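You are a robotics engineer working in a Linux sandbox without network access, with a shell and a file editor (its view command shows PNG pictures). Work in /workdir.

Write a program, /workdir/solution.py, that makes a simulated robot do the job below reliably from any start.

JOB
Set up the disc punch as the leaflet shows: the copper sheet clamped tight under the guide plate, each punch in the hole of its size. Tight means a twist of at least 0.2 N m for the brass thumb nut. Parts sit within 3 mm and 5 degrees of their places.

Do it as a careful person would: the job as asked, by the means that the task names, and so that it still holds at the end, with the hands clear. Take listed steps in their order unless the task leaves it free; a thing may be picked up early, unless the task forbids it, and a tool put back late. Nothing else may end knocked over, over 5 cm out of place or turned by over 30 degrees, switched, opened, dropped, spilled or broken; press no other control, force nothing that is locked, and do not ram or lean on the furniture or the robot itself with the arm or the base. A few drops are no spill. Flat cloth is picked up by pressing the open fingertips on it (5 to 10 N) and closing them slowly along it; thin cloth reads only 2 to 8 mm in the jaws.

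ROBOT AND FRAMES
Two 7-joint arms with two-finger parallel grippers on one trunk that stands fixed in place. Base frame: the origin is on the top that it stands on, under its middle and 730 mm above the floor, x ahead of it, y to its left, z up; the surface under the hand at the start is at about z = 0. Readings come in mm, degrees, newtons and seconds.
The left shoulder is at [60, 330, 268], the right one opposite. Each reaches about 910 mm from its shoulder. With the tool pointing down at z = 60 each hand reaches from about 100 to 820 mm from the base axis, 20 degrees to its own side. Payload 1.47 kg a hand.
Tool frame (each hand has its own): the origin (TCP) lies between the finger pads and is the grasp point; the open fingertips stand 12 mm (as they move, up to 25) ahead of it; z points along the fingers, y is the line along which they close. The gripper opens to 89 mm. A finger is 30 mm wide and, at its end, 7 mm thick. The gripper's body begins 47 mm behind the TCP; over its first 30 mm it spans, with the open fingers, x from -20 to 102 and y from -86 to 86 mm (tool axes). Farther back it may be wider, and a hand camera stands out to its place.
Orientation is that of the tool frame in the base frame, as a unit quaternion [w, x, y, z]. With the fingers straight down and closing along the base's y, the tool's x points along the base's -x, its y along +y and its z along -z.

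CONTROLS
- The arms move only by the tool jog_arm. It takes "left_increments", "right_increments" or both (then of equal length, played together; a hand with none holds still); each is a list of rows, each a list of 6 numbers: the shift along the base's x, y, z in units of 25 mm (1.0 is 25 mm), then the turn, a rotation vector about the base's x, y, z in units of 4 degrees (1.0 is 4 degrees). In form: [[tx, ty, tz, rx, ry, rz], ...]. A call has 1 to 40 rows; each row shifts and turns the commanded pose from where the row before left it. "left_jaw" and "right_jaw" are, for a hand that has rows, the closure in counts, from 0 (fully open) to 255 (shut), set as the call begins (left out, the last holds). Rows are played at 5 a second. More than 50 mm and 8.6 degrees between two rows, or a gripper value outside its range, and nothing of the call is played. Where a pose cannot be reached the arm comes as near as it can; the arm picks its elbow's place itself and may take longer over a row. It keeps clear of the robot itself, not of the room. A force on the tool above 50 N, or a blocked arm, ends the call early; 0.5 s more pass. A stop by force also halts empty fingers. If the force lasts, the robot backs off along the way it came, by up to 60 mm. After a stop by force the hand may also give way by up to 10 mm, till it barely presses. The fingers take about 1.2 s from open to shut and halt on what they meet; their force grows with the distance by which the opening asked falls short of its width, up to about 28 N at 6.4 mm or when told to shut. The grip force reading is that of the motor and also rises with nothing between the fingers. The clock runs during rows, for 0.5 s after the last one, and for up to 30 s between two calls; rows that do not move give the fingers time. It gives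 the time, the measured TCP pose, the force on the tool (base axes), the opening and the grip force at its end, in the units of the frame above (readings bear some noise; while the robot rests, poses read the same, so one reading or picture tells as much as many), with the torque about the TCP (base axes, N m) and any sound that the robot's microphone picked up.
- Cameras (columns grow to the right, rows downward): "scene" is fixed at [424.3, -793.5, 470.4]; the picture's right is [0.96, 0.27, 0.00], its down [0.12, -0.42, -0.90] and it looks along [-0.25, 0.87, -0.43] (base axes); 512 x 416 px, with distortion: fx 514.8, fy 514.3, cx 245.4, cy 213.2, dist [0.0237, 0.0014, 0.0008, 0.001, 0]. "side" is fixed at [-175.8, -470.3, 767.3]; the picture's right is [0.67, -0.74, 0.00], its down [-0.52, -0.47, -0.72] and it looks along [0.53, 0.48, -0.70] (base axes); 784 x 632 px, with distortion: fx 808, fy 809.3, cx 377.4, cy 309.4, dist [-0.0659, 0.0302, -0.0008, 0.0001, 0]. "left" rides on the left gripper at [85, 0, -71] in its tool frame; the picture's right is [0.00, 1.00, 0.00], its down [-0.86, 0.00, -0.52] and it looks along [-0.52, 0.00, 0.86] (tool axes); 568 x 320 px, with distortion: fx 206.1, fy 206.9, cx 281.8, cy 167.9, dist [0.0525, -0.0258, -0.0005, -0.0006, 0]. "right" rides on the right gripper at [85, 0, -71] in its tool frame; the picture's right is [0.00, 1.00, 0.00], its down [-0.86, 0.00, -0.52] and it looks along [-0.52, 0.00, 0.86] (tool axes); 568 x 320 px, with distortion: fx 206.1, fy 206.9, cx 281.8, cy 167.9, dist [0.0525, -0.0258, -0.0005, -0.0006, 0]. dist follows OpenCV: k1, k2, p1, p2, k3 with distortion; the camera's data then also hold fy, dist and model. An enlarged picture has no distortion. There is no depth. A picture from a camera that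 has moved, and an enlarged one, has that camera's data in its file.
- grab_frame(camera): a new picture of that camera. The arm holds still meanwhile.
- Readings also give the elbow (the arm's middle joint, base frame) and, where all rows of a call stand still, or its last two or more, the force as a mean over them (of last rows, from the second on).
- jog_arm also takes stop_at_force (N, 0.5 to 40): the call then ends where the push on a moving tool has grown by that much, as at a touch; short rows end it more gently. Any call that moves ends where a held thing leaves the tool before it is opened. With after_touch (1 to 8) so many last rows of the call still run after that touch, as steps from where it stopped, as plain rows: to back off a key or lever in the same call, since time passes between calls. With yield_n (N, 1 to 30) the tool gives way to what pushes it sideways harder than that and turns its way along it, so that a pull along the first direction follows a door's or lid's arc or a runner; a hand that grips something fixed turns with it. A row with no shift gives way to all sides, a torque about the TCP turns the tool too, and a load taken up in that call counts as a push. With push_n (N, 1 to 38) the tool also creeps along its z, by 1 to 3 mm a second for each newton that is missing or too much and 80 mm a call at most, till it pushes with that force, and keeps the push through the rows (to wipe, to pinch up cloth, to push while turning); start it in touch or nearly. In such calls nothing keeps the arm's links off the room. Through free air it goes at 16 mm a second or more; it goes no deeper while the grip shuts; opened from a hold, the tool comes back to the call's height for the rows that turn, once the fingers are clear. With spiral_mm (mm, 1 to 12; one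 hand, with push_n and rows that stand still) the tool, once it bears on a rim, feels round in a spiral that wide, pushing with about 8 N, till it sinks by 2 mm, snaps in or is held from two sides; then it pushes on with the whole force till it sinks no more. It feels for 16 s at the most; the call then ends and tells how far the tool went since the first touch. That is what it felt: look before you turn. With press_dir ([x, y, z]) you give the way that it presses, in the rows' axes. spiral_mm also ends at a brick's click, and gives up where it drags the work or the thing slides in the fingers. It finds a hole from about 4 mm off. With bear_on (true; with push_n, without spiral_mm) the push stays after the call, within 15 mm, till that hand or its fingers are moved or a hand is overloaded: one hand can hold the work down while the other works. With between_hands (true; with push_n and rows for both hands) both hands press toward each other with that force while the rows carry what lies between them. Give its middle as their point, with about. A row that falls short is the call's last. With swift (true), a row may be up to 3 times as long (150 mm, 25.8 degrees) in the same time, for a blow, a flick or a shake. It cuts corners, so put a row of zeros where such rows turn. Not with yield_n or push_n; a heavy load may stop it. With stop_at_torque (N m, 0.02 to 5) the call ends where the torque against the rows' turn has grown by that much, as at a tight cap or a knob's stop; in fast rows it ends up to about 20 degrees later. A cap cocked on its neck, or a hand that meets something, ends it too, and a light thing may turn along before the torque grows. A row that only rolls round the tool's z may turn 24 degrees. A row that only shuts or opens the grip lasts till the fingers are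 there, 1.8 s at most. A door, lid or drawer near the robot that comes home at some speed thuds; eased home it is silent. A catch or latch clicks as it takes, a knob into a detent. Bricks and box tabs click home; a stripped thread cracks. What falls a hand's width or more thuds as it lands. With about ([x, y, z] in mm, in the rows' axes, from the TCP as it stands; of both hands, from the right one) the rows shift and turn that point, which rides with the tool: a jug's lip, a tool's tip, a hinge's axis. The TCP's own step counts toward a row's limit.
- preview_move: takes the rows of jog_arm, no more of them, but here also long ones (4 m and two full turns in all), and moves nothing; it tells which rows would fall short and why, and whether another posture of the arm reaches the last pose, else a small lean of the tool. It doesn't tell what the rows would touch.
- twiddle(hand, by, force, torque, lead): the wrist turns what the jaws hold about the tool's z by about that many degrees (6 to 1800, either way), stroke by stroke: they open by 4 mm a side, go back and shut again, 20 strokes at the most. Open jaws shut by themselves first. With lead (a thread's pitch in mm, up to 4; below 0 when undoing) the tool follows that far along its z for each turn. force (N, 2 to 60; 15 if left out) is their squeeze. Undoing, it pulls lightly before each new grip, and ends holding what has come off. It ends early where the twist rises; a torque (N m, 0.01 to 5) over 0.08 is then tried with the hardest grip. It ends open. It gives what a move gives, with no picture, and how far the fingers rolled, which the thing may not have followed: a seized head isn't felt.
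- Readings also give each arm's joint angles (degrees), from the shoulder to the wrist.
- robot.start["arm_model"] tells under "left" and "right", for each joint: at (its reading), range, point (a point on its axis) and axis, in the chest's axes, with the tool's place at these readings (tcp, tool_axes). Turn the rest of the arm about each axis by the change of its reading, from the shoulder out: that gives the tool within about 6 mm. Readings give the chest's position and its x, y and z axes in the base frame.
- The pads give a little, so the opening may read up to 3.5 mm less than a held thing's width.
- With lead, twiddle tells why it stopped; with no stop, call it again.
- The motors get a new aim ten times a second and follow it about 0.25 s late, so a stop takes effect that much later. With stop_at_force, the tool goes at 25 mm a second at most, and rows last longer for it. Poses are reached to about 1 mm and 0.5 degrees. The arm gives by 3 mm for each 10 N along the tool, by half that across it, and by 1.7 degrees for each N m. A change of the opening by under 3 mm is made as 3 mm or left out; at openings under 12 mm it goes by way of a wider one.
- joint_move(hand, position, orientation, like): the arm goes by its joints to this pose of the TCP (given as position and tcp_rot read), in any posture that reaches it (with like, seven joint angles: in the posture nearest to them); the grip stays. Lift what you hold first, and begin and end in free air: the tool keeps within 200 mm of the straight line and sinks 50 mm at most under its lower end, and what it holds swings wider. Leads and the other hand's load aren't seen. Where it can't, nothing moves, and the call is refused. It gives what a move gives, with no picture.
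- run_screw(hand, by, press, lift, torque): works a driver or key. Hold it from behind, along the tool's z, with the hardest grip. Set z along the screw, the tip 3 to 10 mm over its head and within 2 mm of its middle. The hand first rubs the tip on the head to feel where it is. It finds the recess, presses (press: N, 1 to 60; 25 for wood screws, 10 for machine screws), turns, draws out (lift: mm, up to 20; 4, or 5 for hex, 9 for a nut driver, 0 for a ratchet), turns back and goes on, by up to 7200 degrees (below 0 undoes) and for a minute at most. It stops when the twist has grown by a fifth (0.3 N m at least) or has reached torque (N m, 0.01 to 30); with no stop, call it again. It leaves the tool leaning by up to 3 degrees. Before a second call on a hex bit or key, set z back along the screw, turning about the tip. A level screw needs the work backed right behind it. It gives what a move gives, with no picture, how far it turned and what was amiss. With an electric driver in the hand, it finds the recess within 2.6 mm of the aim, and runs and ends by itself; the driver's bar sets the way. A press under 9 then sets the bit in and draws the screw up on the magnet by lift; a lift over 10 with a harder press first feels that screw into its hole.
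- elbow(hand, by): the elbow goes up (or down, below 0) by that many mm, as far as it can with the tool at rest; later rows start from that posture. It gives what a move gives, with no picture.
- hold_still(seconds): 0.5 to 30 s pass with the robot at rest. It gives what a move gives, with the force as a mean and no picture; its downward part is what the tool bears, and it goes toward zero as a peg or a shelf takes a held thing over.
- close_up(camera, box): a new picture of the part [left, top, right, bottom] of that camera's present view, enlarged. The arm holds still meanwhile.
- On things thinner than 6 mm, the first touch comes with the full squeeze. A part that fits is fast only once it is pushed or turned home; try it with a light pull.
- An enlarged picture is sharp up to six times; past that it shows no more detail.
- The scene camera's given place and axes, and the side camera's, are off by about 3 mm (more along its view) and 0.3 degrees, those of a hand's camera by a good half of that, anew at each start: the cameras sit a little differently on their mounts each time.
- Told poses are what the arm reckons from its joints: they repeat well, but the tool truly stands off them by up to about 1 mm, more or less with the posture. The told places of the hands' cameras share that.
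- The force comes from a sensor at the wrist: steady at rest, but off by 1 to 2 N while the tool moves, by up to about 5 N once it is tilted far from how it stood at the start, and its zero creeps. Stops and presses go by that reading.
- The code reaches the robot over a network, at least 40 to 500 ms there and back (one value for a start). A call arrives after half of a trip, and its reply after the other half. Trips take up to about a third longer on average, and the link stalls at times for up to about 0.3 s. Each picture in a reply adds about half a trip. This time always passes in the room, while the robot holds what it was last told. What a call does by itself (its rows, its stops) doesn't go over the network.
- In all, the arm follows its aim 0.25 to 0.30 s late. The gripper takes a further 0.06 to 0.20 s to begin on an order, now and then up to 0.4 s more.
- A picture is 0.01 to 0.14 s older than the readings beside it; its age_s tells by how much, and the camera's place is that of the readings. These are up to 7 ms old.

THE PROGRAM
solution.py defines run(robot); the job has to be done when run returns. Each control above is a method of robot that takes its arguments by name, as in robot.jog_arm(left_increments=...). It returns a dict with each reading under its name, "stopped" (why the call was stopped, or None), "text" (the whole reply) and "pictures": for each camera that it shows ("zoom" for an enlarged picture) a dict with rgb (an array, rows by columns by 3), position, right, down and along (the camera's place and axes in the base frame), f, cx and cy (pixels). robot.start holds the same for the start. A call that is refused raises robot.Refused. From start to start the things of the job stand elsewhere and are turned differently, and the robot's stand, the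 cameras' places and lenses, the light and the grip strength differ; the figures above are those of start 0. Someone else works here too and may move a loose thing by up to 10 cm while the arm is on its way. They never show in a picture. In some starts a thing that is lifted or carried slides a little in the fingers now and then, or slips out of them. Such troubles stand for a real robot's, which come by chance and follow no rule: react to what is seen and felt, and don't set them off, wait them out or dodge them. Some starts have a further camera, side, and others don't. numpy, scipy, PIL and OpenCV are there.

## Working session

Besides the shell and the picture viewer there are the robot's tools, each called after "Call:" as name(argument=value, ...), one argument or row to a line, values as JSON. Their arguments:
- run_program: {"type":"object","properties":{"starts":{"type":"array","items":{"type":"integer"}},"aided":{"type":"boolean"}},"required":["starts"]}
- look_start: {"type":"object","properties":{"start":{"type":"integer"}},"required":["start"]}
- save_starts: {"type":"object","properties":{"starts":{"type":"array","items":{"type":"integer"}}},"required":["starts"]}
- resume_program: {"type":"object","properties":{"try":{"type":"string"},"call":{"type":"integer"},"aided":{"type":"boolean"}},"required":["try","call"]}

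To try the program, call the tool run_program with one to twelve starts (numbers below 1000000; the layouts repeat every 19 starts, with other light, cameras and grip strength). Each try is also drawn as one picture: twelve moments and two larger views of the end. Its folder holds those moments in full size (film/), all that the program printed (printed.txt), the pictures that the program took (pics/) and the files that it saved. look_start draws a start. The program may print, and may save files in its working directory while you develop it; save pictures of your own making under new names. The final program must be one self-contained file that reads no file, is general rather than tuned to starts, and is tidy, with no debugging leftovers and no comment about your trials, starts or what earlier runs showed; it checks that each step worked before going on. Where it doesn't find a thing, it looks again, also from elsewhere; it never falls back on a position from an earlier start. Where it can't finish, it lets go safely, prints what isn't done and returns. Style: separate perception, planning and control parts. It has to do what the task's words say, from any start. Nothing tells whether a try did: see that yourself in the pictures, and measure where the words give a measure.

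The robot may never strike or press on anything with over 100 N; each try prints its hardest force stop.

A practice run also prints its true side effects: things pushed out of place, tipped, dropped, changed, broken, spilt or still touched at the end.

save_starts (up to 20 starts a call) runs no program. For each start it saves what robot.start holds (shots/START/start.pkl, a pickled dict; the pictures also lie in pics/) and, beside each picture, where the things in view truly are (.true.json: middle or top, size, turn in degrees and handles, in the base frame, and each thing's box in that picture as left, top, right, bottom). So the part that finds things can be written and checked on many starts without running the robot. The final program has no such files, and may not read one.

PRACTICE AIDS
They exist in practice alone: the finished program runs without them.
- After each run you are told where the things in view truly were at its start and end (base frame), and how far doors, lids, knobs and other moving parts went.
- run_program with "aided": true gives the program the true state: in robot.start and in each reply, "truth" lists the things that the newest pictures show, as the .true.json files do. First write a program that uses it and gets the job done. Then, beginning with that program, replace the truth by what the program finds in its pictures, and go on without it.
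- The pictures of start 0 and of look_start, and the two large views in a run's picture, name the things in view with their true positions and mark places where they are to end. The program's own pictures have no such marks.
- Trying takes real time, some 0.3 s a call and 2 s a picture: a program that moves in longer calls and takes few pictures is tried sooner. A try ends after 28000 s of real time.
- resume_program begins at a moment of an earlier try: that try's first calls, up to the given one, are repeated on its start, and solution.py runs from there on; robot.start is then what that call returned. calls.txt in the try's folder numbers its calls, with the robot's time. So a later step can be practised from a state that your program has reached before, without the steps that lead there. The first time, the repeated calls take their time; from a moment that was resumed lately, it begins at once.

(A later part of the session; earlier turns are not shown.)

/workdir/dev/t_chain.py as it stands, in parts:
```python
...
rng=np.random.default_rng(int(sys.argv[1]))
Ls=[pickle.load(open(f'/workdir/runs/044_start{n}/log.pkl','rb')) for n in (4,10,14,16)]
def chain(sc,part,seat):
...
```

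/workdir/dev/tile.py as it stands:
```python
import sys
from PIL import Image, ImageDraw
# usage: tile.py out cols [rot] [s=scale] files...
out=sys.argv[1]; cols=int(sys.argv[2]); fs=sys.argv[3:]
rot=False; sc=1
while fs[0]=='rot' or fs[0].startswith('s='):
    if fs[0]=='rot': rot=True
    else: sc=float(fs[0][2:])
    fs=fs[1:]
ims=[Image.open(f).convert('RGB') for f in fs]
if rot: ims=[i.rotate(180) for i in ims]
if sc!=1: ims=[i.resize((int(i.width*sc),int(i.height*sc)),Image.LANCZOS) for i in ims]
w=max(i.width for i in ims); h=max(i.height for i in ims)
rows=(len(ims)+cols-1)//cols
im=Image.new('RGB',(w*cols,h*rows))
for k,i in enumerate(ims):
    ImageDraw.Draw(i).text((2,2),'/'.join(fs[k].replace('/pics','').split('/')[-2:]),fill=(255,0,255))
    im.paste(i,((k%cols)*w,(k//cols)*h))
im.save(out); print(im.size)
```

Call:
run_program(
  starts=[58,59,60,61,62,63,64,65,66,67,68,69],
)

```text
start 58: the program ran to its end; ended at 1363 s after 489 calls; force stops 0; side effects: none; picture: runs/051_start58/film.png
truly, at the start (base frame, mm): copper sheet middle [279.0, 186.0, 17.0], turned -88.0 degrees; guide plate middle [379.0, 189.0, 21.0], turned -88.0 degrees; ten millimetre punch middle [334.0, -222.0, 35.0], turned -82.0 degrees; twelve millimetre punch middle [344.0, -294.0, 35.0], turned -82.0 degrees; fourteen millimetre punch middle [339.0, -258.0, 35.0], turned -82.0 degrees; sixteen millimetre punch middle [195.0, -148.0, 30.0], turned 14.0 degrees; nineteen millimetre punch middle [190.0, -101.0, 30.0], turned -153.0 degrees; twenty-two millimetre punch middle [253.0, -241.0, 30.0], turned -147.0 degrees; twenty-five millimetre punch middle [211.0, -55.0, 30.0], turned 80.0 degrees; brass thumb nut middle [226.0, 41.0, 9.0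], turned 95.0 degrees; brass thumb nut middle [397.0, -117.0, 9.0], turned 32.0 degrees; punch leaflet middle [532.0, -48.0, 133.0], turned -90.0 degrees; punch stand middle [360.0, -237.0, 10.0], turned -82.0 degrees; plate rest middle [329.0, 188.0, 8.0], turned -88.0 degrees; blue t-shirt middle [288.0, -548.0, 27.0], its own corners (two of the hem, then the upper outer ends) [[337.0, -493.0, 39.0], [338.0, -644.0, 6.0], [192.0, -563.0, 5.0], [320.0, -474.0, 31.0]], the middle of its top edge [333.0, -482.0, 6.0], 25% lying open; blue barrel bead middle [325.0, 353.0, 9.0], turned -90.0 degrees
truly, at the end (base frame, mm): copper sheet middle [318.0, -49.0, 27.0], turned -90.0 degrees; guide plate middle [318.0, -49.0, 33.0], turned -90.0 degrees; ten millimetre punch middle [302.0, -8.0, 57.0], turned 31.0 degrees; twelve millimetre punch middle [302.0, -33.0, 57.0], turned 75.0 degrees; fourteen millimetre punch middle [302.0, -60.0, 57.0], turned 158.0 degrees; sixteen millimetre punch middle [302.0, -89.0, 57.0], turned -25.0 degrees; nineteen millimetre punch middle [330.0, -11.0, 57.0], turned -154.0 degrees; twenty-two millimetre punch middle [329.0, -46.0, 57.0], turned -82.0 degrees; twenty-five millimetre punch middle [329.0, -84.0, 57.0], turned 93.0 degrees; brass thumb nut middle [318.0, 18.0, 47.0], turned 86.0 degrees; brass thumb nut middle [318.0, -114.0, 47.0], turned -83.0 degrees; blue t-shirt middle [288.0, -548.0, 27.0], its own corners (two of the hem, then the upper outer ends) [[337.0, -493.0, 39.0], [338.0, -644.0, 6.0], [192.0, -563.0, 5.0], [320.0, -474.0, 31.0]], the middle of its top edge [333.0, -482.0, 6.0], 25% lying open; shirt tray middle [190.0, -556.0, 20.0], turned -90.0 degrees; gold end ball middle [190.0, 542.0, 7.0],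 turned -90.0 degrees; pendant bar middle [343.0, 688.0, 53.0], turned -90.0 degrees; gold end ball middle [194.0, 484.0, 7.0], turned -90.0 degrees
The disc punch is set up.

start 59: the program ran to its end; ended at 1292 s after 482 calls; force stops 0; side effects: none; picture: runs/051_start59/film.png
truly, at the start (base frame, mm): copper sheet middle [275.0, 139.0, 17.0], turned -101.0 degrees; guide plate middle [373.0, 120.0, 21.0], turned -101.0 degrees; ten millimetre punch middle [230.0, -246.0, 35.0], turned -88.0 degrees; twelve millimetre punch middle [232.0, -318.0, 35.0], turned -88.0 degrees; fourteen millimetre punch middle [231.0, -282.0, 35.0], turned -88.0 degrees; sixteen millimetre punch middle [391.0, -69.0, 30.0], turned -53.0 degrees; nineteen millimetre punch middle [104.0, -183.0, 30.0], turned 70.0 degrees; twenty-two millimetre punch middle [202.0, -60.0, 30.0], turned -33.0 degrees; twenty-five millimetre punch middle [387.0, -118.0, 30.0], turned 84.0 degrees; brass thumb nut middle [395.0, -261.0, 9.0], turned -96.0 degrees; brass thumb nut middle [71.0, 73.0, 9.0], turned 17.0 degrees; punch leaflet middle [532.0, -48.0, 133.0], turned -90.0 degrees; blue t-shirt middle [288.0, -548.0, 27.0], its own corners (two of the hem, then the upper outer ends) [[336.0, -493.0, 39.0], [338.0, -644.0, 6.0], [192.0, -563.0, 5.0], [319.0, -474.0, 31.0]], the middle of its top edge [333.0, -482.0, 6.0], 25% lying open; shirt tray middle [190.0, -556.0, 20.0], turned -90.0 degrees; punch stand middle [254.0, -263.0, 10.0], turned -88.0 degrees; plate rest middle [324.0, 129.0, 8.0], turned -101.0 degrees
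truly, at the end (base frame, mm): copper sheet middle [318.0, -49.0, 27.0], turned -90.0 degrees; guide plate middle [318.0, -49.0, 33.0], turned -90.0 degrees; ten millimetre punch middle [302.0, -8.0, 57.0], turned -145.0 degrees; twelve millimetre punch middle [302.0, -34.0, 57.0], turned -137.0 degrees; fourteen millimetre punch middle [302.0, -61.0, 57.0], turned -14.0 degrees; sixteen millimetre punch middle [302.0, -89.0, 57.0], turned -61.0 degrees; nineteen millimetre punch middle [329.0, -11.0, 57.0], turned 86.0 degrees; twenty-two millimetre punch middle [329.0, -46.0, 57.0], turned -50.0 degrees; twenty-five millimetre punch middle [329.0, -84.0, 57.0], turned 126.0 degrees; brass thumb nut middle [318.0, -114.0, 47.0], turned -41.0 degrees; brass thumb nut middle [318.0, 18.0, 47.0], turned -83.0 degrees; blue t-shirt middle [288.0, -548.0, 27.0], its own corners (two of the hem, then the upper outer ends) [[336.0, -493.0, 39.0], [338.0, -644.0, 6.0], [192.0, -563.0, 5.0], [319.0, -474.0, 31.0]], the middle of its top edge [333.0, -482.0, 6.0], 25% lying open; shirt tray middle [190.0, -556.0, 20.0], turned -90.0 degrees; purple t-shirt middle [96.0, -565.0, 24.0], its own corners (two of the hem, then the upper outer ends) [[52.0, -543.0, 5.0], [84.0, -547.0, 6.0], [34.0, -534.0, 7.0], [127.0, -619.0, 5.0]], the middle of its top edge [104.0, -496.0, 6.0], 28% lying open; cream round bead middle [267.0, 414.0, 9.0], turned -90.0 degrees; pendant leaflet middle [532.0, 546.0, 133.0], turned -90.0 degrees
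The disc punch is set up.

start 60: the program ran to its end; ended at 1248 s after 476 calls; force stops 0; side effects: none; picture: runs/051_start60/film.png
truly, at the start (base frame, mm): copper sheet middle [241.0, 154.0, 17.0], turned -81.0 degrees; guide plate middle [340.0, 169.0, 21.0], turned -81.0 degrees; ten millimetre punch middle [306.0, -236.0, 35.0], turned -90.0 degrees; twelve millimetre punch middle [305.0, -308.0, 35.0], turned -90.0 degrees; fourteen millimetre punch middle [305.0, -272.0, 35.0], turned -90.0 degrees; sixteen millimetre punch middle [491.0, -50.0, 30.0], turned -68.0 degrees; nineteen millimetre punch middle [461.0, -317.0, 30.0], turned 74.0 degrees; twenty-two millimetre punch middle [219.0, -71.0, 30.0], turned 69.0 degrees; twenty-five millimetre punch middle [340.0, -70.0, 30.0], turned -126.0 degrees; brass thumb nut middle [193.0, -285.0, 9.0], turned 133.0 degrees; brass thumb nut middle [343.0, 37.0, 9.0], turned -120.0 degrees; punch stand middle [329.0, -254.0, 10.0], turned -90.0 degrees; punch leaflet middle [622.0, -133.0, 133.0], turned -89.0 degrees; plate rest middle [291.0, 162.0, 8.0], turned -81.0 degrees; blue t-shirt middle [388.0, -548.0, 27.0], its own corners (two of the hem, then the upper outer ends) [[437.0, -493.0, 39.0], [438.0, -644.0, 6.0], [292.0, -563.0, 5.0], [420.0, -474.0, 31.0]], the middle of its top edge [433.0, -482.0, 6.0], 25% lying open; shirt tray middle [290.0, -556.0, 20.0], turned -90.0 degrees
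truly, at the end (base frame, mm): copper sheet middle [417.0, -48.0, 27.0], turned -90.0 degrees; guide plate middle [418.0, -48.0, 33.0], turned -90.0 degrees; ten millimetre punch middle [402.0, -8.0, 57.0], turned -156.0 degrees; twelve millimetre punch middle [402.0, -33.0, 57.0], turned -171.0 degrees; fourteen millimetre punch middle [402.0, -60.0, 57.0], turned 152.0 degrees; sixteen millimetre punch middle [402.0, -88.0, 57.0], turned -101.0 degrees; nineteen millimetre punch middle [429.0, -10.0, 57.0], turned 177.0 degrees; twenty-two millimetre punch middle [429.0, -45.0, 57.0], turned 100.0 degrees; twenty-five millimetre punch middle [429.0, -84.0, 57.0], turned -93.0 degrees; brass thumb nut middle [418.0, -114.0, 47.0], turned 45.0 degrees; brass thumb nut middle [418.0, 18.0, 47.0], turned 157.0 degrees; purple t-shirt middle [197.0, -565.0, 24.0], its own corners (two of the hem, then the upper outer ends) [[152.0, -543.0, 5.0], [184.0, -547.0, 6.0], [135.0, -534.0, 7.0], [227.0, -619.0, 5.0]], the middle of its top edge [204.0, -496.0, 6.0], 28% lying open; shirt tray middle [290.0, -556.0, 20.0], turned -90.0 degrees; gold end ball middle [290.0, 542.0, 7.0], turned -90.0 degrees; blue t-shirt middle [388.0, -548.0, 27.0], its own corners (two of the hem, then the upper outer ends) [[437.0, -493.0, 39.0], [438.0, -644.0, 6.0], [292.0, -563.0, 5.0], [420.0, -474.0, 31.0]], the middle of its top edge [433.0, -482.0, 6.0], 25% lying open; gold end ball middle [294.0, 484.0, 7.0], turned -90.0 degrees
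The disc punch is set up.

start 61: the program ran to its end; ended at 1672 s after 611 calls; force stops 0; side effects: none; picture: runs/051_start61/film.png
truly, at the start (base frame, mm): copper sheet middle [184.0, 202.0, 17.0], turned -122.0 degrees; guide plate middle [269.0, 150.0, 21.0], turned -122.0 degrees; ten millimetre punch middle [297.0, -272.0, 35.0], turned -80.0 degrees; twelve millimetre punch middle [310.0, -342.0, 35.0], turned -80.0 degrees; fourteen millimetre punch middle [303.0, -307.0, 35.0], turned -80.0 degrees; sixteen millimetre punch middle [173.0, 54.0, 30.0], turned -75.0 degrees; nineteen millimetre punch middle [400.0, -65.0, 30.0], turned -77.0 degrees; twenty-two millimetre punch middle [104.0, -28.0, 30.0], turned -32.0 degrees; twenty-five millimetre punch middle [197.0, -126.0, 30.0], turned 25.0 degrees; brass thumb nut middle [134.0, -108.0, 9.0], turned -103.0 degrees; brass thumb nut middle [377.0, 81.0, 9.0], turned -116.0 degrees; punch leaflet middle [531.0, -32.0, 133.0], turned -91.0 degrees; punch stand middle [324.0, -285.0, 10.0], turned -80.0 degrees; blue t-shirt middle [288.0, -548.0, 27.0], its own corners (two of the hem, then the upper outer ends) [[336.0, -493.0, 39.0], [338.0, -644.0, 6.0], [192.0, -563.0, 5.0], [319.0, -474.0, 31.0]], the middle of its top edge [333.0, -482.0, 6.0], 25% lying open; plate rest middle [227.0, 176.0, 8.0], turned -122.0 degrees; blue barrel bead middle [325.0, 353.0, 9.0], turned -90.0 degrees
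truly, at the end (base frame, mm): copper sheet middle [318.0, -49.0, 27.0], turned 89.0 degrees; guide plate middle [318.0, -49.0, 33.0], turned -90.0 degrees; ten millimetre punch middle [302.0, -8.0, 57.0], turned 54.0 degrees; twelve millimetre punch middle [302.0, -34.0, 57.0], turned 73.0 degrees; fourteen millimetre punch middle [302.0, -61.0, 57.0], turned -38.0 degrees; sixteen millimetre punch middle [302.0, -89.0, 57.0], turned -128.0 degrees; nineteen millimetre punch middle [329.0, -11.0, 57.0], turned 5.0 degrees; twenty-two millimetre punch middle [329.0, -46.0, 57.0], turned -99.0 degrees; twenty-five millimetre punch middle [329.0, -85.0, 57.0], turned 47.0 degrees; brass thumb nut middle [318.0, -114.0, 47.0], turned -59.0 degrees; brass thumb nut middle [318.0, 18.0, 47.0], turned -172.0 degrees; blue t-shirt middle [288.0, -548.0, 27.0], its own corners (two of the hem, then the upper outer ends) [[336.0, -493.0, 39.0], [338.0, -644.0, 6.0], [192.0, -563.0, 5.0], [319.0, -474.0, 31.0]], the middle of its top edge [333.0, -482.0, 6.0], 25% lying open; shirt tray middle [190.0, -556.0, 20.0], turned -90.0 degrees; gold end ball middle [190.0, 542.0, 7.0], turned -90.0 degrees; pendant bar middle [343.0, 688.0, 53.0], turned -90.0 degrees; gold end ball middle [194.0, 484.0, 7.0], turned -90.0 degrees
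Setback: the 14 mm punch left the fingers.
The disc punch is set up.

start 62: the program ran to its end; ended at 1241 s after 507 calls; force stops 0; side effects: none; picture: runs/051_start62/film.png
truly, at the start (base frame, mm): copper sheet middle [304.0, 188.0, 17.0], turned -66.0 degrees; guide plate middle [396.0, 228.0, 21.0], turned -66.0 degrees; ten millimetre punch middle [354.0, -245.0, 35.0], turned -90.0 degrees; twelve millimetre punch middle [354.0, -317.0, 35.0], turned -90.0 degrees; fourteen millimetre punch middle [354.0, -281.0, 35.0], turned -90.0 degrees; sixteen millimetre punch middle [445.0, -188.0, 30.0], turned 110.0 degrees; nineteen millimetre punch middle [268.0, -110.0, 30.0], turned 3.0 degrees; twenty-two millimetre punch middle [343.0, -70.0, 30.0], turned 108.0 degrees; twenty-five millimetre punch middle [227.0, -175.0, 30.0], turned 171.0 degrees; brass thumb nut middle [243.0, -242.0, 9.0], turned -173.0 degrees; brass thumb nut middle [330.0, -21.0, 9.0], turned 75.0 degrees; punch leaflet middle [580.0, -134.0, 133.0], turned -86.0 degrees; punch stand middle [378.0, -263.0, 10.0], turned -90.0 degrees; plate rest middle [350.0, 208.0, 8.0], turned -66.0 degrees; blue barrel bead middle [425.0, 353.0, 9.0], turned -90.0 degrees; blue t-shirt middle [388.0, -548.0, 27.0], its own corners (two of the hem, then the upper outer ends) [[437.0, -493.0, 39.0], [438.0, -644.0, 6.0], [292.0, -563.0, 5.0], [420.0, -474.0, 31.0]], the middle of its top edge [433.0, -482.0, 6.0], 25% lying open
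truly, at the end (base frame, mm): copper sheet middle [419.0, -48.0, 27.0], turned -90.0 degrees; guide plate middle [418.0, -48.0, 33.0], turned -90.0 degrees; ten millimetre punch middle [402.0, -8.0, 57.0], turned -148.0 degrees; twelve millimetre punch middle [402.0, -33.0, 57.0], turned -167.0 degrees; fourteen millimetre punch middle [402.0, -60.0, 57.0], turned 155.0 degrees; sixteen millimetre punch middle [402.0, -89.0, 57.0], turned 76.0 degrees; nineteen millimetre punch middle [430.0, -10.0, 57.0], turned -25.0 degrees; twenty-two millimetre punch middle [430.0, -45.0, 57.0], turned 170.0 degrees; twenty-five millimetre punch middle [430.0, -84.0, 57.0], turned -157.0 degrees; brass thumb nut middle [418.0, -114.0, 47.0], turned 36.0 degrees; brass thumb nut middle [418.0, 18.0, 47.0], turned 35.0 degrees; purple t-shirt middle [197.0, -565.0, 24.0], its own corners (two of the hem, then the upper outer ends) [[152.0, -543.0, 5.0], [184.0, -547.0, 6.0], [135.0, -534.0, 7.0], [227.0, -619.0, 5.0]], the middle of its top edge [204.0, -496.0, 6.0], 28% lying open; shirt tray middle [290.0, -556.0, 20.0], turned -90.0 degrees; blue t-shirt middle [388.0, -548.0, 27.0], its own corners (two of the hem, then the upper outer ends) [[437.0, -493.0, 39.0], [438.0, -644.0, 6.0], [292.0, -563.0, 5.0], [420.0, -474.0, 31.0]], the middle of its top edge [433.0, -482.0, 6.0], 25% lying open; black drum bead middle [300.0, 408.0, 7.0], turned -90.0 degrees; cream round bead middle [367.0, 414.0, 9.0], turned -90.0 degrees
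The disc punch is set up.

start 63: the program ran to its end; ended at 1417 s after 555 calls; force stops 0; side effects: none; picture: runs/051_start63/film.png
truly, at the start (base frame, mm): copper sheet middle [276.0, 66.0, 17.0], turned -77.0 degrees; guide plate middle [374.0, 88.0, 21.0], turned -77.0 degrees; ten millimetre punch middle [297.0, -363.0, 35.0], turned -89.0 degrees; twelve millimetre punch middle [298.0, -435.0, 35.0], turned -89.0 degrees; fourteen millimetre punch middle [297.0, -399.0, 35.0], turned -89.0 degrees; sixteen millimetre punch middle [193.0, -161.0, 30.0], turned 18.0 degrees; nineteen millimetre punch middle [406.0, -345.0, 30.0], turned -22.0 degrees; twenty-two millimetre punch middle [226.0, -350.0, 30.0], turned 146.0 degrees; twenty-five millimetre punch middle [184.0, -460.0, 30.0], turned -118.0 degrees; brass thumb nut middle [225.0, -110.0, 9.0], turned 92.0 degrees; brass thumb nut middle [286.0, -248.0, 9.0], turned -91.0 degrees; purple t-shirt middle [146.0, -665.0, 24.0], its own corners (two of the hem, then the upper outer ends) [[102.0, -643.0, 5.0], [134.0, -647.0, 6.0], [84.0, -634.0, 7.0], [177.0, -719.0, 5.0]], the middle of its top edge [154.0, -596.0, 6.0], 28% lying open; plate rest middle [325.0, 77.0, 8.0], turned -77.0 degrees; punch leaflet middle [572.0, -232.0, 133.0], turned -89.0 degrees; shirt tray middle [240.0, -656.0, 20.0], turned -90.0 degrees; blue barrel bead middle [375.0, 253.0, 9.0], turned -90.0 degrees
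truly, at the end (base frame, mm): copper sheet middle [368.0, -148.0, 27.0], turned -89.0 degrees; guide plate middle [368.0, -148.0, 33.0], turned -90.0 degrees; ten millimetre punch middle [352.0, -108.0, 57.0], turned -171.0 degrees; twelve millimetre punch middle [352.0, -133.0, 57.0], turned -96.0 degrees; fourteen millimetre punch middle [352.0, -160.0, 57.0], turned -28.0 degrees; sixteen millimetre punch middle [352.0, -189.0, 57.0], turned -34.0 degrees; nineteen millimetre punch middle [380.0, -110.0, 57.0], turned 83.0 degrees; twenty-two millimetre punch middle [379.0, -145.0, 57.0], turned -117.0 degrees; twenty-five millimetre punch middle [379.0, -184.0, 57.0], turned 2.0 degrees; brass thumb nut middle [368.0, -82.0, 47.0], turned 39.0 degrees; brass thumb nut middle [368.0, -214.0, 47.0], turned -140.0 degrees; pendant bar middle [393.0, 588.0, 53.0], turned -90.0 degrees; blue t-shirt middle [338.0, -648.0, 27.0], its own corners (two of the hem, then the upper outer ends) [[386.0, -593.0, 39.0], [388.0, -744.0, 6.0], [242.0, -663.0, 5.0], [369.0, -574.0, 31.0]], the middle of its top edge [383.0, -582.0, 6.0], 25% lying open; pendant bar middle [393.0, 636.0, 53.0], turned -90.0 degrees; shirt tray middle [240.0, -656.0, 20.0], turned -90.0 degrees; purple t-shirt middle [146.0, -665.0, 24.0], its own corners (two of the hem, then the upper outer ends) [[102.0, -643.0, 5.0], [134.0, -647.0, 6.0], [84.0, -634.0, 7.0], [177.0, -719.0, 5.0]], the middle of its top edge [154.0, -596.0, 6.0], 28% lying open
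Setback: the thumb nut left the fingers.
The disc punch is set up.

start 64: the program ran to its end; ended at 1181 s after 473 calls; force stops 0; side effects: none; picture: runs/051_start64/film.png
truly, at the start (base frame, mm): copper sheet middle [305.0, 189.0, 17.0], turned -117.0 degrees; guide plate middle [394.0, 143.0, 21.0], turned -117.0 degrees; ten millimetre punch middle [345.0, -246.0, 35.0], turned -96.0 degrees; twelve millimetre punch middle [337.0, -318.0, 35.0], turned -96.0 degrees; fourteen millimetre punch middle [341.0, -282.0, 35.0], turned -96.0 degrees; sixteen millimetre punch middle [312.0, -89.0, 30.0], turned 1.0 degrees; nineteen millimetre punch middle [466.0, -220.0, 30.0], turned 163.0 degrees; twenty-two millimetre punch middle [230.0, -227.0, 30.0], turned 151.0 degrees; twenty-five millimetre punch middle [252.0, -85.0, 30.0], turned -144.0 degrees; brass thumb nut middle [509.0, 190.0, 9.0], turned -81.0 degrees; brass thumb nut middle [250.0, -38.0, 9.0], turned -84.0 degrees; punch leaflet middle [613.0, -97.0, 133.0], turned -92.0 degrees; plate rest middle [350.0, 166.0, 8.0], turned -117.0 degrees; punch stand middle [367.0, -267.0, 10.0], turned -96.0 degrees; blue barrel bead middle [425.0, 353.0, 9.0], turned -90.0 degrees; blue t-shirt middle [388.0, -548.0, 27.0], its own corners (two of the hem, then the upper outer ends) [[437.0, -493.0, 39.0], [438.0, -644.0, 6.0], [292.0, -563.0, 5.0], [420.0, -474.0, 31.0]], the middle of its top edge [433.0, -482.0, 6.0], 25% lying open
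truly, at the end (base frame, mm): copper sheet middle [418.0, -47.0, 27.0], turned -90.0 degrees; guide plate middle [418.0, -48.0, 33.0], turned -90.0 degrees; ten millimetre punch middle [402.0, -8.0, 57.0], turned -157.0 degrees; twelve millimetre punch middle [402.0, -33.0, 57.0], turned -143.0 degrees; fourteen millimetre punch middle [402.0, -60.0, 57.0], turned 149.0 degrees; sixteen millimetre punch middle [402.0, -89.0, 57.0], turned -27.0 degrees; nineteen millimetre punch middle [429.0, -10.0, 57.0], turned -136.0 degrees; twenty-two millimetre punch middle [430.0, -45.0, 57.0], turned -150.0 degrees; twenty-five millimetre punch middle [430.0, -84.0, 57.0], turned -121.0 degrees; brass thumb nut middle [418.0, -114.0, 47.0], turned -162.0 degrees; brass thumb nut middle [418.0, 18.0, 47.0], turned -90.0 degrees; purple t-shirt middle [197.0, -565.0, 24.0], its own corners (two of the hem, then the upper outer ends) [[152.0, -543.0, 5.0], [184.0, -547.0, 6.0], [135.0, -534.0, 7.0], [227.0, -619.0, 5.0]], the middle of its top edge [204.0, -496.0, 6.0], 28% lying open; shirt tray middle [290.0, -556.0, 20.0], turned -90.0 degrees; blue t-shirt middle [388.0, -548.0, 27.0], its own corners (two of the hem, then the upper outer ends) [[437.0, -493.0, 39.0], [438.0, -644.0, 6.0], [292.0, -563.0, 5.0], [420.0, -474.0, 31.0]], the middle of its top edge [433.0, -482.0, 6.0], 25% lying open; pendant bar middle [443.0, 688.0, 53.0], turned -90.0 degrees; cream round bead middle [367.0, 414.0, 9.0], turned -90.0 degrees
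The disc punch is set up.

start 65: the program ran to its end; ended at 1304 s after 467 calls; force stops 0; side effects: none; picture: runs/051_start65/film.png
truly, at the start (base frame, mm): copper sheet middle [210.0, 194.0, 17.0], turned -82.0 degrees; guide plate middle [309.0, 208.0, 21.0], turned -82.0 degrees; ten millimetre punch middle [300.0, -232.0, 35.0], turned -98.0 degrees; twelve millimetre punch middle [290.0, -303.0, 35.0], turned -98.0 degrees; fourteen millimetre punch middle [295.0, -268.0, 35.0], turned -98.0 degrees; sixteen millimetre punch middle [186.0, -140.0, 30.0], turned 34.0 degrees; nineteen millimetre punch middle [196.0, -302.0, 30.0], turned 130.0 degrees; twenty-two millimetre punch middle [82.0, -203.0, 30.0], turned -26.0 degrees; twenty-five millimetre punch middle [86.0, -71.0, 30.0], turned 170.0 degrees; brass thumb nut middle [202.0, -40.0, 9.0], turned 171.0 degrees; brass thumb nut middle [201.0, 25.0, 9.0], turned 110.0 degrees; punch leaflet middle [516.0, -64.0, 133.0], turned -86.0 degrees; blue t-shirt middle [288.0, -548.0, 27.0], its own corners (two of the hem, then the upper outer ends) [[336.0, -493.0, 39.0], [338.0, -644.0, 6.0], [192.0, -563.0, 5.0], [319.0, -474.0, 31.0]], the middle of its top edge [333.0, -482.0, 6.0], 25% lying open; punch stand middle [322.0, -253.0, 10.0], turned -98.0 degrees; shirt tray middle [190.0, -556.0, 20.0], turned -90.0 degrees; plate rest middle [259.0, 201.0, 8.0], turned -82.0 degrees
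truly, at the end (base frame, mm): copper sheet middle [318.0, -48.0, 27.0], turned -90.0 degrees; guide plate middle [318.0, -49.0, 33.0], turned -90.0 degrees; ten millimetre punch middle [302.0, -8.0, 57.0], turned 14.0 degrees; twelve millimetre punch middle [302.0, -33.0, 57.0], turned 1.0 degrees; fourteen millimetre punch middle [302.0, -60.0, 57.0], turned 157.0 degrees; sixteen millimetre punch middle [302.0, -89.0, 57.0], turned -8.0 degrees; nineteen millimetre punch middle [329.0, -11.0, 57.0], turned -106.0 degrees; twenty-two millimetre punch middle [329.0, -46.0, 57.0], turned -16.0 degrees; twenty-five millimetre punch middle [329.0, -85.0, 57.0], turned 101.0 degrees; brass thumb nut middle [318.0, -114.0, 47.0], turned 129.0 degrees; brass thumb nut middle [318.0, 18.0, 47.0], turned 94.0 degrees; blue t-shirt middle [288.0, -548.0, 27.0], its own corners (two of the hem, then the upper outer ends) [[336.0, -493.0, 39.0], [338.0, -644.0, 6.0], [192.0, -563.0, 5.0], [319.0, -474.0, 31.0]], the middle of its top edge [333.0, -482.0, 6.0], 25% lying open; shirt tray middle [190.0, -556.0, 20.0], turned -90.0 degrees; purple t-shirt middle [96.0, -565.0, 24.0], its own corners (two of the hem, then the upper outer ends) [[52.0, -543.0, 5.0], [84.0, -547.0, 6.0], [34.0, -534.0, 7.0], [127.0, -619.0, 5.0]], the middle of its top edge [104.0, -496.0, 6.0], 28% lying open; cream round bead middle [267.0, 414.0, 9.0], turned -90.0 degrees; black drum bead middle [200.0, 408.0, 7.0], turned -90.0 degrees
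The disc punch is set up.

start 66: the program ran to its end; ended at 1469 s after 493 calls; force stops 0; side effects: none; picture: runs/051_start66/film.png
truly, at the start (base frame, mm): copper sheet middle [271.0, 152.0, 17.0], turned -67.0 degrees; guide plate middle [363.0, 190.0, 21.0], turned -67.0 degrees; ten millimetre punch middle [428.0, -271.0, 35.0], turned -81.0 degrees; twelve millimetre punch middle [439.0, -343.0, 35.0], turned -81.0 degrees; fourteen millimetre punch middle [433.0, -307.0, 35.0], turned -81.0 degrees; sixteen millimetre punch middle [304.0, -75.0, 30.0], turned -119.0 degrees; nineteen millimetre punch middle [335.0, -145.0, 30.0], turned -43.0 degrees; twenty-two millimetre punch middle [218.0, -127.0, 30.0], turned 14.0 degrees; twenty-five millimetre punch middle [478.0, -149.0, 30.0], turned 160.0 degrees; brass thumb nut middle [282.0, -27.0, 9.0], turned 41.0 degrees; brass thumb nut middle [461.0, 124.0, 9.0], turned 103.0 degrees; punch stand middle [454.0, -285.0, 10.0], turned -81.0 degrees; plate rest middle [317.0, 171.0, 8.0], turned -67.0 degrees; punch leaflet middle [632.0, -48.0, 133.0], turned -90.0 degrees; green round bead middle [363.0, 352.0, 8.0], turned -90.0 degrees; blue barrel bead middle [425.0, 353.0, 9.0], turned -90.0 degrees
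truly, at the end (base frame, mm): copper sheet middle [418.0, -48.0, 27.0], turned -90.0 degrees; guide plate middle [418.0, -48.0, 33.0], turned -90.0 degrees; ten millimetre punch middle [402.0, -8.0, 57.0], turned -135.0 degrees; twelve millimetre punch middle [402.0, -33.0, 57.0], turned -79.0 degrees; fourteen millimetre punch middle [402.0, -60.0, 57.0], turned -40.0 degrees; sixteen millimetre punch middle [402.0, -88.0, 57.0], turned -151.0 degrees; nineteen millimetre punch middle [429.0, -10.0, 57.0], turned -2.0 degrees; twenty-two millimetre punch middle [429.0, -45.0, 57.0], turned 54.0 degrees; twenty-five millimetre punch middle [429.0, -84.0, 57.0], turned -103.0 degrees; brass thumb nut middle [418.0, -114.0, 47.0], turned -47.0 degrees; brass thumb nut middle [418.0, 18.0, 47.0], turned 64.0 degrees; purple t-shirt middle [197.0, -565.0, 24.0], its own corners (two of the hem, then the upper outer ends) [[152.0, -543.0, 5.0], [184.0, -547.0, 6.0], [135.0, -534.0, 7.0], [227.0, -619.0, 5.0]], the middle of its top edge [204.0, -496.0, 6.0], 28% lying open; shirt tray middle [290.0, -556.0, 20.0], turned -90.0 degrees; gold end ball middle [290.0, 542.0, 7.0], turned -90.0 degrees; blue t-shirt middle [388.0, -548.0, 27.0], its own corners (two of the hem, then the upper outer ends) [[437.0, -493.0, 39.0], [438.0, -644.0, 6.0], [292.0, -563.0, 5.0], [420.0, -474.0, 31.0]], the middle of its top edge [433.0, -482.0, 6.0], 25% lying open; gold end ball middle [294.0, 484.0, 7.0], turned -90.0 degrees
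The disc punch is set up.

start 67: the program ran to its end; ended at 1363 s after 485 calls; force stops 0; side effects: none; picture: runs/051_start67/film.png
truly, at the start (base frame, mm): copper sheet middle [215.0, 131.0, 17.0], turned -64.0 degrees; guide plate middle [305.0, 175.0, 21.0], turned -64.0 degrees; ten millimetre punch middle [239.0, -220.0, 35.0], turned -97.0 degrees; twelve millimetre punch middle [230.0, -292.0, 35.0], turned -97.0 degrees; fourteen millimetre punch middle [234.0, -256.0, 35.0], turned -97.0 degrees; sixteen millimetre punch middle [229.0, -16.0, 30.0], turned 153.0 degrees; nineteen millimetre punch middle [470.0, -29.0, 30.0], turned -157.0 degrees; twenty-two millimetre punch middle [343.0, -134.0, 30.0], turned -78.0 degrees; twenty-five millimetre punch middle [401.0, -328.0, 30.0], turned -135.0 degrees; brass thumb nut middle [423.0, 94.0, 9.0], turned -30.0 degrees; brass thumb nut middle [279.0, -6.0, 9.0], turned -86.0 degrees; punch leaflet middle [602.0, -74.0, 133.0], turned -92.0 degrees; blue t-shirt middle [388.0, -548.0, 27.0], its own corners (two of the hem, then the upper outer ends) [[436.0, -493.0, 39.0], [438.0, -644.0, 6.0], [292.0, -563.0, 5.0], [419.0, -474.0, 31.0]], the middle of its top edge [433.0, -482.0, 6.0], 25% lying open; punch stand middle [260.0, -241.0, 10.0], turned -97.0 degrees; shirt tray middle [290.0, -556.0, 20.0], turned -90.0 degrees; purple t-shirt middle [196.0, -565.0, 24.0], its own corners (two of the hem, then the upper outer ends) [[152.0, -543.0, 5.0], [184.0, -547.0, 6.0], [134.0, -534.0, 7.0], [227.0, -619.0, 5.0]], the middle of its top edge [204.0, -496.0, 6.0], 28% lying open
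truly, at the end (base frame, mm): copper sheet middle [419.0, -49.0, 27.0], turned -90.0 degrees; guide plate middle [418.0, -48.0, 33.0], turned -90.0 degrees; ten millimetre punch middle [402.0, -8.0, 57.0], turned 6.0 degrees; twelve millimetre punch middle [402.0, -33.0, 57.0], turned 175.0 degrees; fourteen millimetre punch middle [401.0, -60.0, 57.0], turned -16.0 degrees; sixteen millimetre punch middle [402.0, -89.0, 57.0], turned 106.0 degrees; nineteen millimetre punch middle [429.0, -10.0, 57.0], turned -73.0 degrees; twenty-two millimetre punch middle [429.0, -45.0, 57.0], turned -23.0 degrees; twenty-five millimetre punch middle [429.0, -84.0, 57.0], turned -60.0 degrees; brass thumb nut middle [418.0, 18.0, 47.0], turned -37.0 degrees; brass thumb nut middle [418.0, -114.0, 47.0], turned -89.0 degrees; purple t-shirt middle [196.0, -565.0, 24.0], its own corners (two of the hem, then the upper outer ends) [[152.0, -543.0, 5.0], [184.0, -547.0, 6.0], [134.0, -534.0, 7.0], [227.0, -619.0, 5.0]], the middle of its top edge [204.0, -496.0, 6.0], 28% lying open; shirt tray middle [290.0, -556.0, 20.0], turned -90.0 degrees; gold end ball middle [290.0, 542.0, 7.0], turned -90.0 degrees; blue t-shirt middle [388.0, -548.0, 27.0], its own corners (two of the hem, then the upper outer ends) [[436.0, -493.0, 39.0], [438.0, -644.0, 6.0], [292.0, -563.0, 5.0], [419.0, -474.0, 31.0]], the middle of its top edge [433.0, -482.0, 6.0], 25% lying open; gold end ball middle [294.0, 484.0, 7.0], turned -90.0 degrees
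The disc punch is set up.

start 68: the program ran to its end; ended at 1210 s after 497 calls; force stops 0; side effects: none; picture: runs/051_start68/film.png
truly, at the start (base frame, mm): copper sheet middle [162.0, 174.0, 17.0], turned -82.0 degrees; guide plate middle [261.0, 188.0, 21.0], turned -82.0 degrees; ten millimetre punch middle [203.0, -285.0, 35.0], turned -85.0 degrees; twelve millimetre punch middle [209.0, -357.0, 35.0], turned -85.0 degrees; fourteen millimetre punch middle [206.0, -321.0, 35.0], turned -85.0 degrees; sixteen millimetre punch middle [344.0, -113.0, 30.0], turned -92.0 degrees; nineteen millimetre punch middle [161.0, -51.0, 30.0], turned -96.0 degrees; twenty-two millimetre punch middle [143.0, -276.0, 30.0], turned -152.0 degrees; twenty-five millimetre punch middle [204.0, -167.0, 30.0], turned -25.0 degrees; brass thumb nut middle [83.0, -131.0, 9.0], turned 167.0 degrees; brass thumb nut middle [346.0, -336.0, 9.0], turned -13.0 degrees; punch leaflet middle [482.0, -48.0, 133.0], turned -90.0 degrees; blue t-shirt middle [238.0, -548.0, 27.0], its own corners (two of the hem, then the upper outer ends) [[287.0, -493.0, 39.0], [288.0, -644.0, 6.0], [142.0, -563.0, 5.0], [270.0, -474.0, 31.0]], the middle of its top edge [283.0, -482.0, 6.0], 25% lying open; shirt tray middle [140.0, -556.0, 20.0], turned -90.0 degrees; punch stand middle [228.0, -301.0, 10.0], turned -85.0 degrees; purple t-shirt middle [47.0, -565.0, 24.0], its own corners (two of the hem, then the upper outer ends) [[2.0, -543.0, 5.0], [34.0, -547.0, 6.0], [-15.0, -534.0, 7.0], [77.0, -619.0, 5.0]], the middle of its top edge [54.0, -496.0, 6.0], 28% lying open
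truly, at the end (base frame, mm): copper sheet middle [268.0, -49.0, 27.0], turned -90.0 degrees; guide plate middle [268.0, -49.0, 33.0], turned -90.0 degrees; ten millimetre punch middle [252.0, -8.0, 57.0], turned 47.0 degrees; twelve millimetre punch middle [252.0, -33.0, 57.0], turned 59.0 degrees; fourteen millimetre punch middle [252.0, -61.0, 57.0], turned -13.0 degrees; sixteen millimetre punch middle [252.0, -89.0, 57.0], turned -24.0 degrees; nineteen millimetre punch middle [280.0, -11.0, 57.0], turned -91.0 degrees; twenty-two millimetre punch middle [279.0, -45.0, 57.0], turned -123.0 degrees; twenty-five millimetre punch middle [279.0, -84.0, 57.0], turned 2.0 degrees; brass thumb nut middle [268.0, 18.0, 47.0], turned 150.0 degrees; brass thumb nut middle [268.0, -114.0, 47.0], turned 9.0 degrees; blue t-shirt middle [238.0, -548.0, 27.0], its own corners (two of the hem, then the upper outer ends) [[287.0, -493.0, 39.0], [288.0, -644.0, 6.0], [142.0, -563.0, 5.0], [270.0, -474.0, 31.0]], the middle of its top edge [283.0, -482.0, 6.0], 25% lying open; pendant leaflet middle [481.0, 547.0, 133.0], turned -90.0 degrees; shirt tray middle [140.0, -556.0, 20.0], turned -90.0 degrees; gold end ball middle [140.0, 542.0, 7.0], turned -90.0 degrees; gold end ball middle [144.0, 484.0, 7.0], turned -90.0 degrees
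The disc punch is set up.

start 69: the program ran to its end; ended at 1304 s after 487 calls; force stops 0; side effects: none; picture: runs/051_start69/film.png
truly, at the start (base frame, mm): copper sheet middle [262.0, 185.0, 17.0], turned -91.0 degrees; guide plate middle [362.0, 183.0, 21.0], turned -91.0 degrees; ten millimetre punch middle [239.0, -239.0, 35.0], turned -90.0 degrees; twelve millimetre punch middle [239.0, -311.0, 35.0], turned -90.0 degrees; fourteen millimetre punch middle [239.0, -275.0, 35.0], turned -90.0 degrees; sixteen millimetre punch middle [187.0, 136.0, 30.0], turned -52.0 degrees; nineteen millimetre punch middle [368.0, -136.0, 30.0], turned -13.0 degrees; twenty-two millimetre punch middle [127.0, -246.0, 30.0], turned 68.0 degrees; twenty-five millimetre punch middle [201.0, 69.0, 30.0], turned -47.0 degrees; brass thumb nut middle [175.0, -60.0, 9.0], turned 172.0 degrees; brass thumb nut middle [213.0, -119.0, 9.0], turned 154.0 degrees; punch leaflet middle [521.0, -34.0, 133.0], turned -88.0 degrees; punch stand middle [263.0, -257.0, 10.0], turned -90.0 degrees; plate rest middle [312.0, 184.0, 8.0], turned -91.0 degrees; blue t-shirt middle [288.0, -548.0, 27.0], its own corners (two of the hem, then the upper outer ends) [[337.0, -493.0, 39.0], [338.0, -644.0, 6.0], [192.0, -563.0, 5.0], [320.0, -474.0, 31.0]], the middle of its top edge [333.0, -482.0, 6.0], 25% lying open
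truly, at the end (base frame, mm): copper sheet middle [318.0, -48.0, 27.0], turned -90.0 degrees; guide plate middle [318.0, -48.0, 33.0], turned -90.0 degrees; ten millimetre punch middle [302.0, -8.0, 57.0], turned -148.0 degrees; twelve millimetre punch middle [302.0, -34.0, 57.0], turned -142.0 degrees; fourteen millimetre punch middle [302.0, -60.0, 57.0], turned -18.0 degrees; sixteen millimetre punch middle [302.0, -89.0, 57.0], turned 20.0 degrees; nineteen millimetre punch middle [330.0, -10.0, 57.0], turned 120.0 degrees; twenty-two millimetre punch middle [330.0, -45.0, 57.0], turned 107.0 degrees; twenty-five millimetre punch middle [329.0, -84.0, 57.0], turned -45.0 degrees; brass thumb nut middle [318.0, 18.0, 47.0], turned 154.0 degrees; brass thumb nut middle [318.0, -114.0, 47.0], turned 136.0 degrees; blue t-shirt middle [288.0, -548.0, 27.0], its own corners (two of the hem, then the upper outer ends) [[337.0, -493.0, 39.0], [338.0, -644.0, 6.0], [192.0, -563.0, 5.0], [320.0, -474.0, 31.0]], the middle of its top edge [333.0, -482.0, 6.0], 25% lying open; shirt tray middle [190.0, -556.0, 20.0], turned -90.0 degrees; gold end ball middle [190.0, 542.0, 7.0], turned -90.0 degrees; pendant bar middle [343.0, 688.0, 53.0], turned -90.0 degrees; gold end ball middle [194.0, 484.0, 7.0], turned -90.0 degrees
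The disc punch is set up.
```

```bash
cd /workdir; fs=""; for s in 58 59 60 61 62 63 64 65 66 67 68 69; do fs="$fs $(ls runs/051_start$s/pics/*zoom.png | tail -3 | head -1)"; done; python dev/tile.py v/a.png 3 s=0.8 $fs; ls v | head -50; ls pics | head
```

```text
(1362, 1020)
1.png
2.png
3.png
4.png
5.png
a.png
b.png
c.png
d.png
side0.png
side1.png
side2.png
side3.png
side4.png
```

View /workdir/v/a.png

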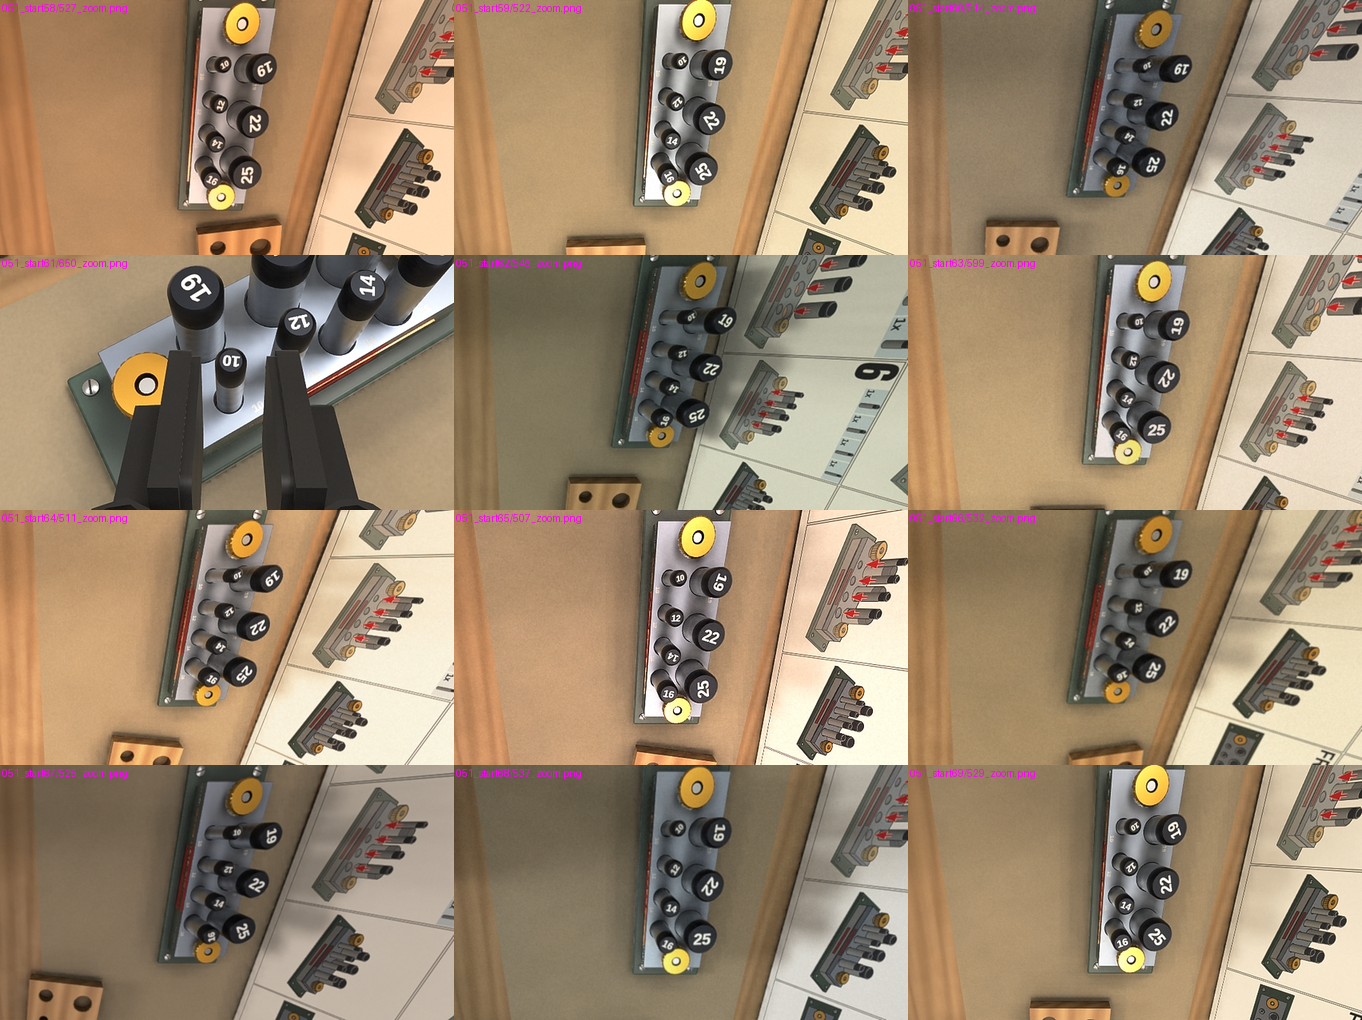

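```bash
cd /workdir && sed -n 1,45p dev/t_chain.py; ls runs/*/log.pkl | sed 's/runs\///; s/\/log.pkl//' | awk -F_ '$1>=24' | tr '\n' ' '
```

```text
"""t_chain.py seed n : simulates regrasp chains of fallen parts"""
__name__='x'
exec(open('/workdir/dev/t_loop.py').read())
exec(open('/workdir/src/60_job.py').read().split('def field_of_view')[0])
rng=np.random.default_rng(int(sys.argv[1]))
Ls=[pickle.load(open(f'/workdir/runs/044_start{n}/log.pkl','rb')) for n in (4,10,14,16)]
def chain(sc,part,seat):
    log=[]; tried=[]
    for it in range(7):
        for h,t,o in itertools.islice(plan_picks(sc,part,seat),60):
            if plan_route(sc,h,inspection_stations(h,part.top)[2],above(t,55),o,None): break
        else:
            d=plan_drags(sc,part)
            if not d: return False,log+['nopick']
            part.pose=shifted(part.pose,d[0][2]); log.append('drag'); continue
        sc.loose.remove(part); ld=Load.taken(part,t); st=above(t,30)
        log.append(f"{h[0]}{tool_angles(t)[1]:.0f}{'e' if ld.by_its_ends else ''}")
        ok=lambda tool: plan_route(sc,h,st,shifted(tool,30*UP),ld.width,ld)
        if any(ok(tool) for _,tool in placements(sc,h,ld,seat,symmetries(part.shape))[:12]): return True,log
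        def choices():
            yield from (x for x in plan_set_downs(sc,h,ld,tried[-3:]) if x is not ld.source)
        tool=next(filter(ok,choices()),None)
        if tool is None:
            sol=sc.obstacles(); pl=[x for tg in resting_poses(sc,h,ld.shape,False,None) for _,x in placements(sc,h,ld,tg,range(0,360,15))]
            return False,log+[f"src {T(t)} spots{np.array(free_spots(sc,h))[:,:2].round().tolist()} pl{len(pl)} cl{sum(clearance(sol, shifted(x, 4 * UP), ld.width + 18, ld) > 3 for x in pl)} raise{sum(can_be_raised(sc,ld.at(x)) for x in pl)} ch{len(list(choices()))}"]
        part=ld.at(tool); part.pose=shifted(part.pose,-part.bottom*UP); sc.loose.append(part); tried.append(part.top); log.append(f">{tilt_of(part.pose):.0f}")
    return False,log
for k in range(int(sys.argv[2])):
    L=Ls[rng.integers(4)]; cs=[c for c,d in L['snaps'].items() if len(d['done'])>=2]
    nut=rng.random()<0.45
    c=rng.choice([c for c in cs if (len(L['snaps'][c]['done'])<4)==nut]); sc=scene_at(L,c); step=STEPS[len(L['snaps'][c]['done'])]
    sc.loose.remove(min((p for p in sc.loose if p.shape==step.shape),key=lambda p:-tilt_of(p.pose)))
    while 1:
        at=np.array([rng.uniform(60,560),rng.uniform(-400,200),0]); flip=rng.random()<(0.7 if nut else 0.3)
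        part=Part(step.shape,shifted(UPSIDE_DOWN,at) if flip else lying(at,rng.uniform(0,360))); part.pose=shifted(part.pose,-part.bottom*UP)
        pts=Load(part.shape,part.pose,None).points
        if min(s.distance(pts).min() for s in sc.obstacles())>1: break
    sc.loose.append(part); t0=time.time(); d=f"{part.shape.name[:5]} {part.middle.round()} t{tilt_of(part.pose):.0f} b{bearing(part.pose[:,2]):.0f} die{sc.die.top[:2].round()}"
    r,log=chain(sc,part,sc.die.pose@pose(step.place))
    print('ok  ' if r else 'FAIL',d,' '.join(log),f"{time.time()-t0:.0f}s",flush=True)
024_start10 024_start11 024_start13 024_start14 024_start16 024_start17 024_start18 024_start5 024_start8 024_start9 025_start0 025_start10 025_start13 025_start18 025_start2 025_start4 026_start32 026_start37 027_start32 028_start32 029_start18 030_start0 031_start4 032_start18 033_start0 034_start20 034_start22 034_start24 034_start26 034_start27 034_start30 034_start33 034_start35 035_start20 036_start20 038_start41 038_start46 039_start41 039_start46 040_start41 041_start0 042_start0 043_start0 043_start2 044_start10 044_start14 044_start16 044_start4 045_start11 045_start14 045_start4 045_start7 046_start11 046_start14 046_start18 046_start2 047_start4 047_start7 049_start50 049_start54 050_start48 050_start54 
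```

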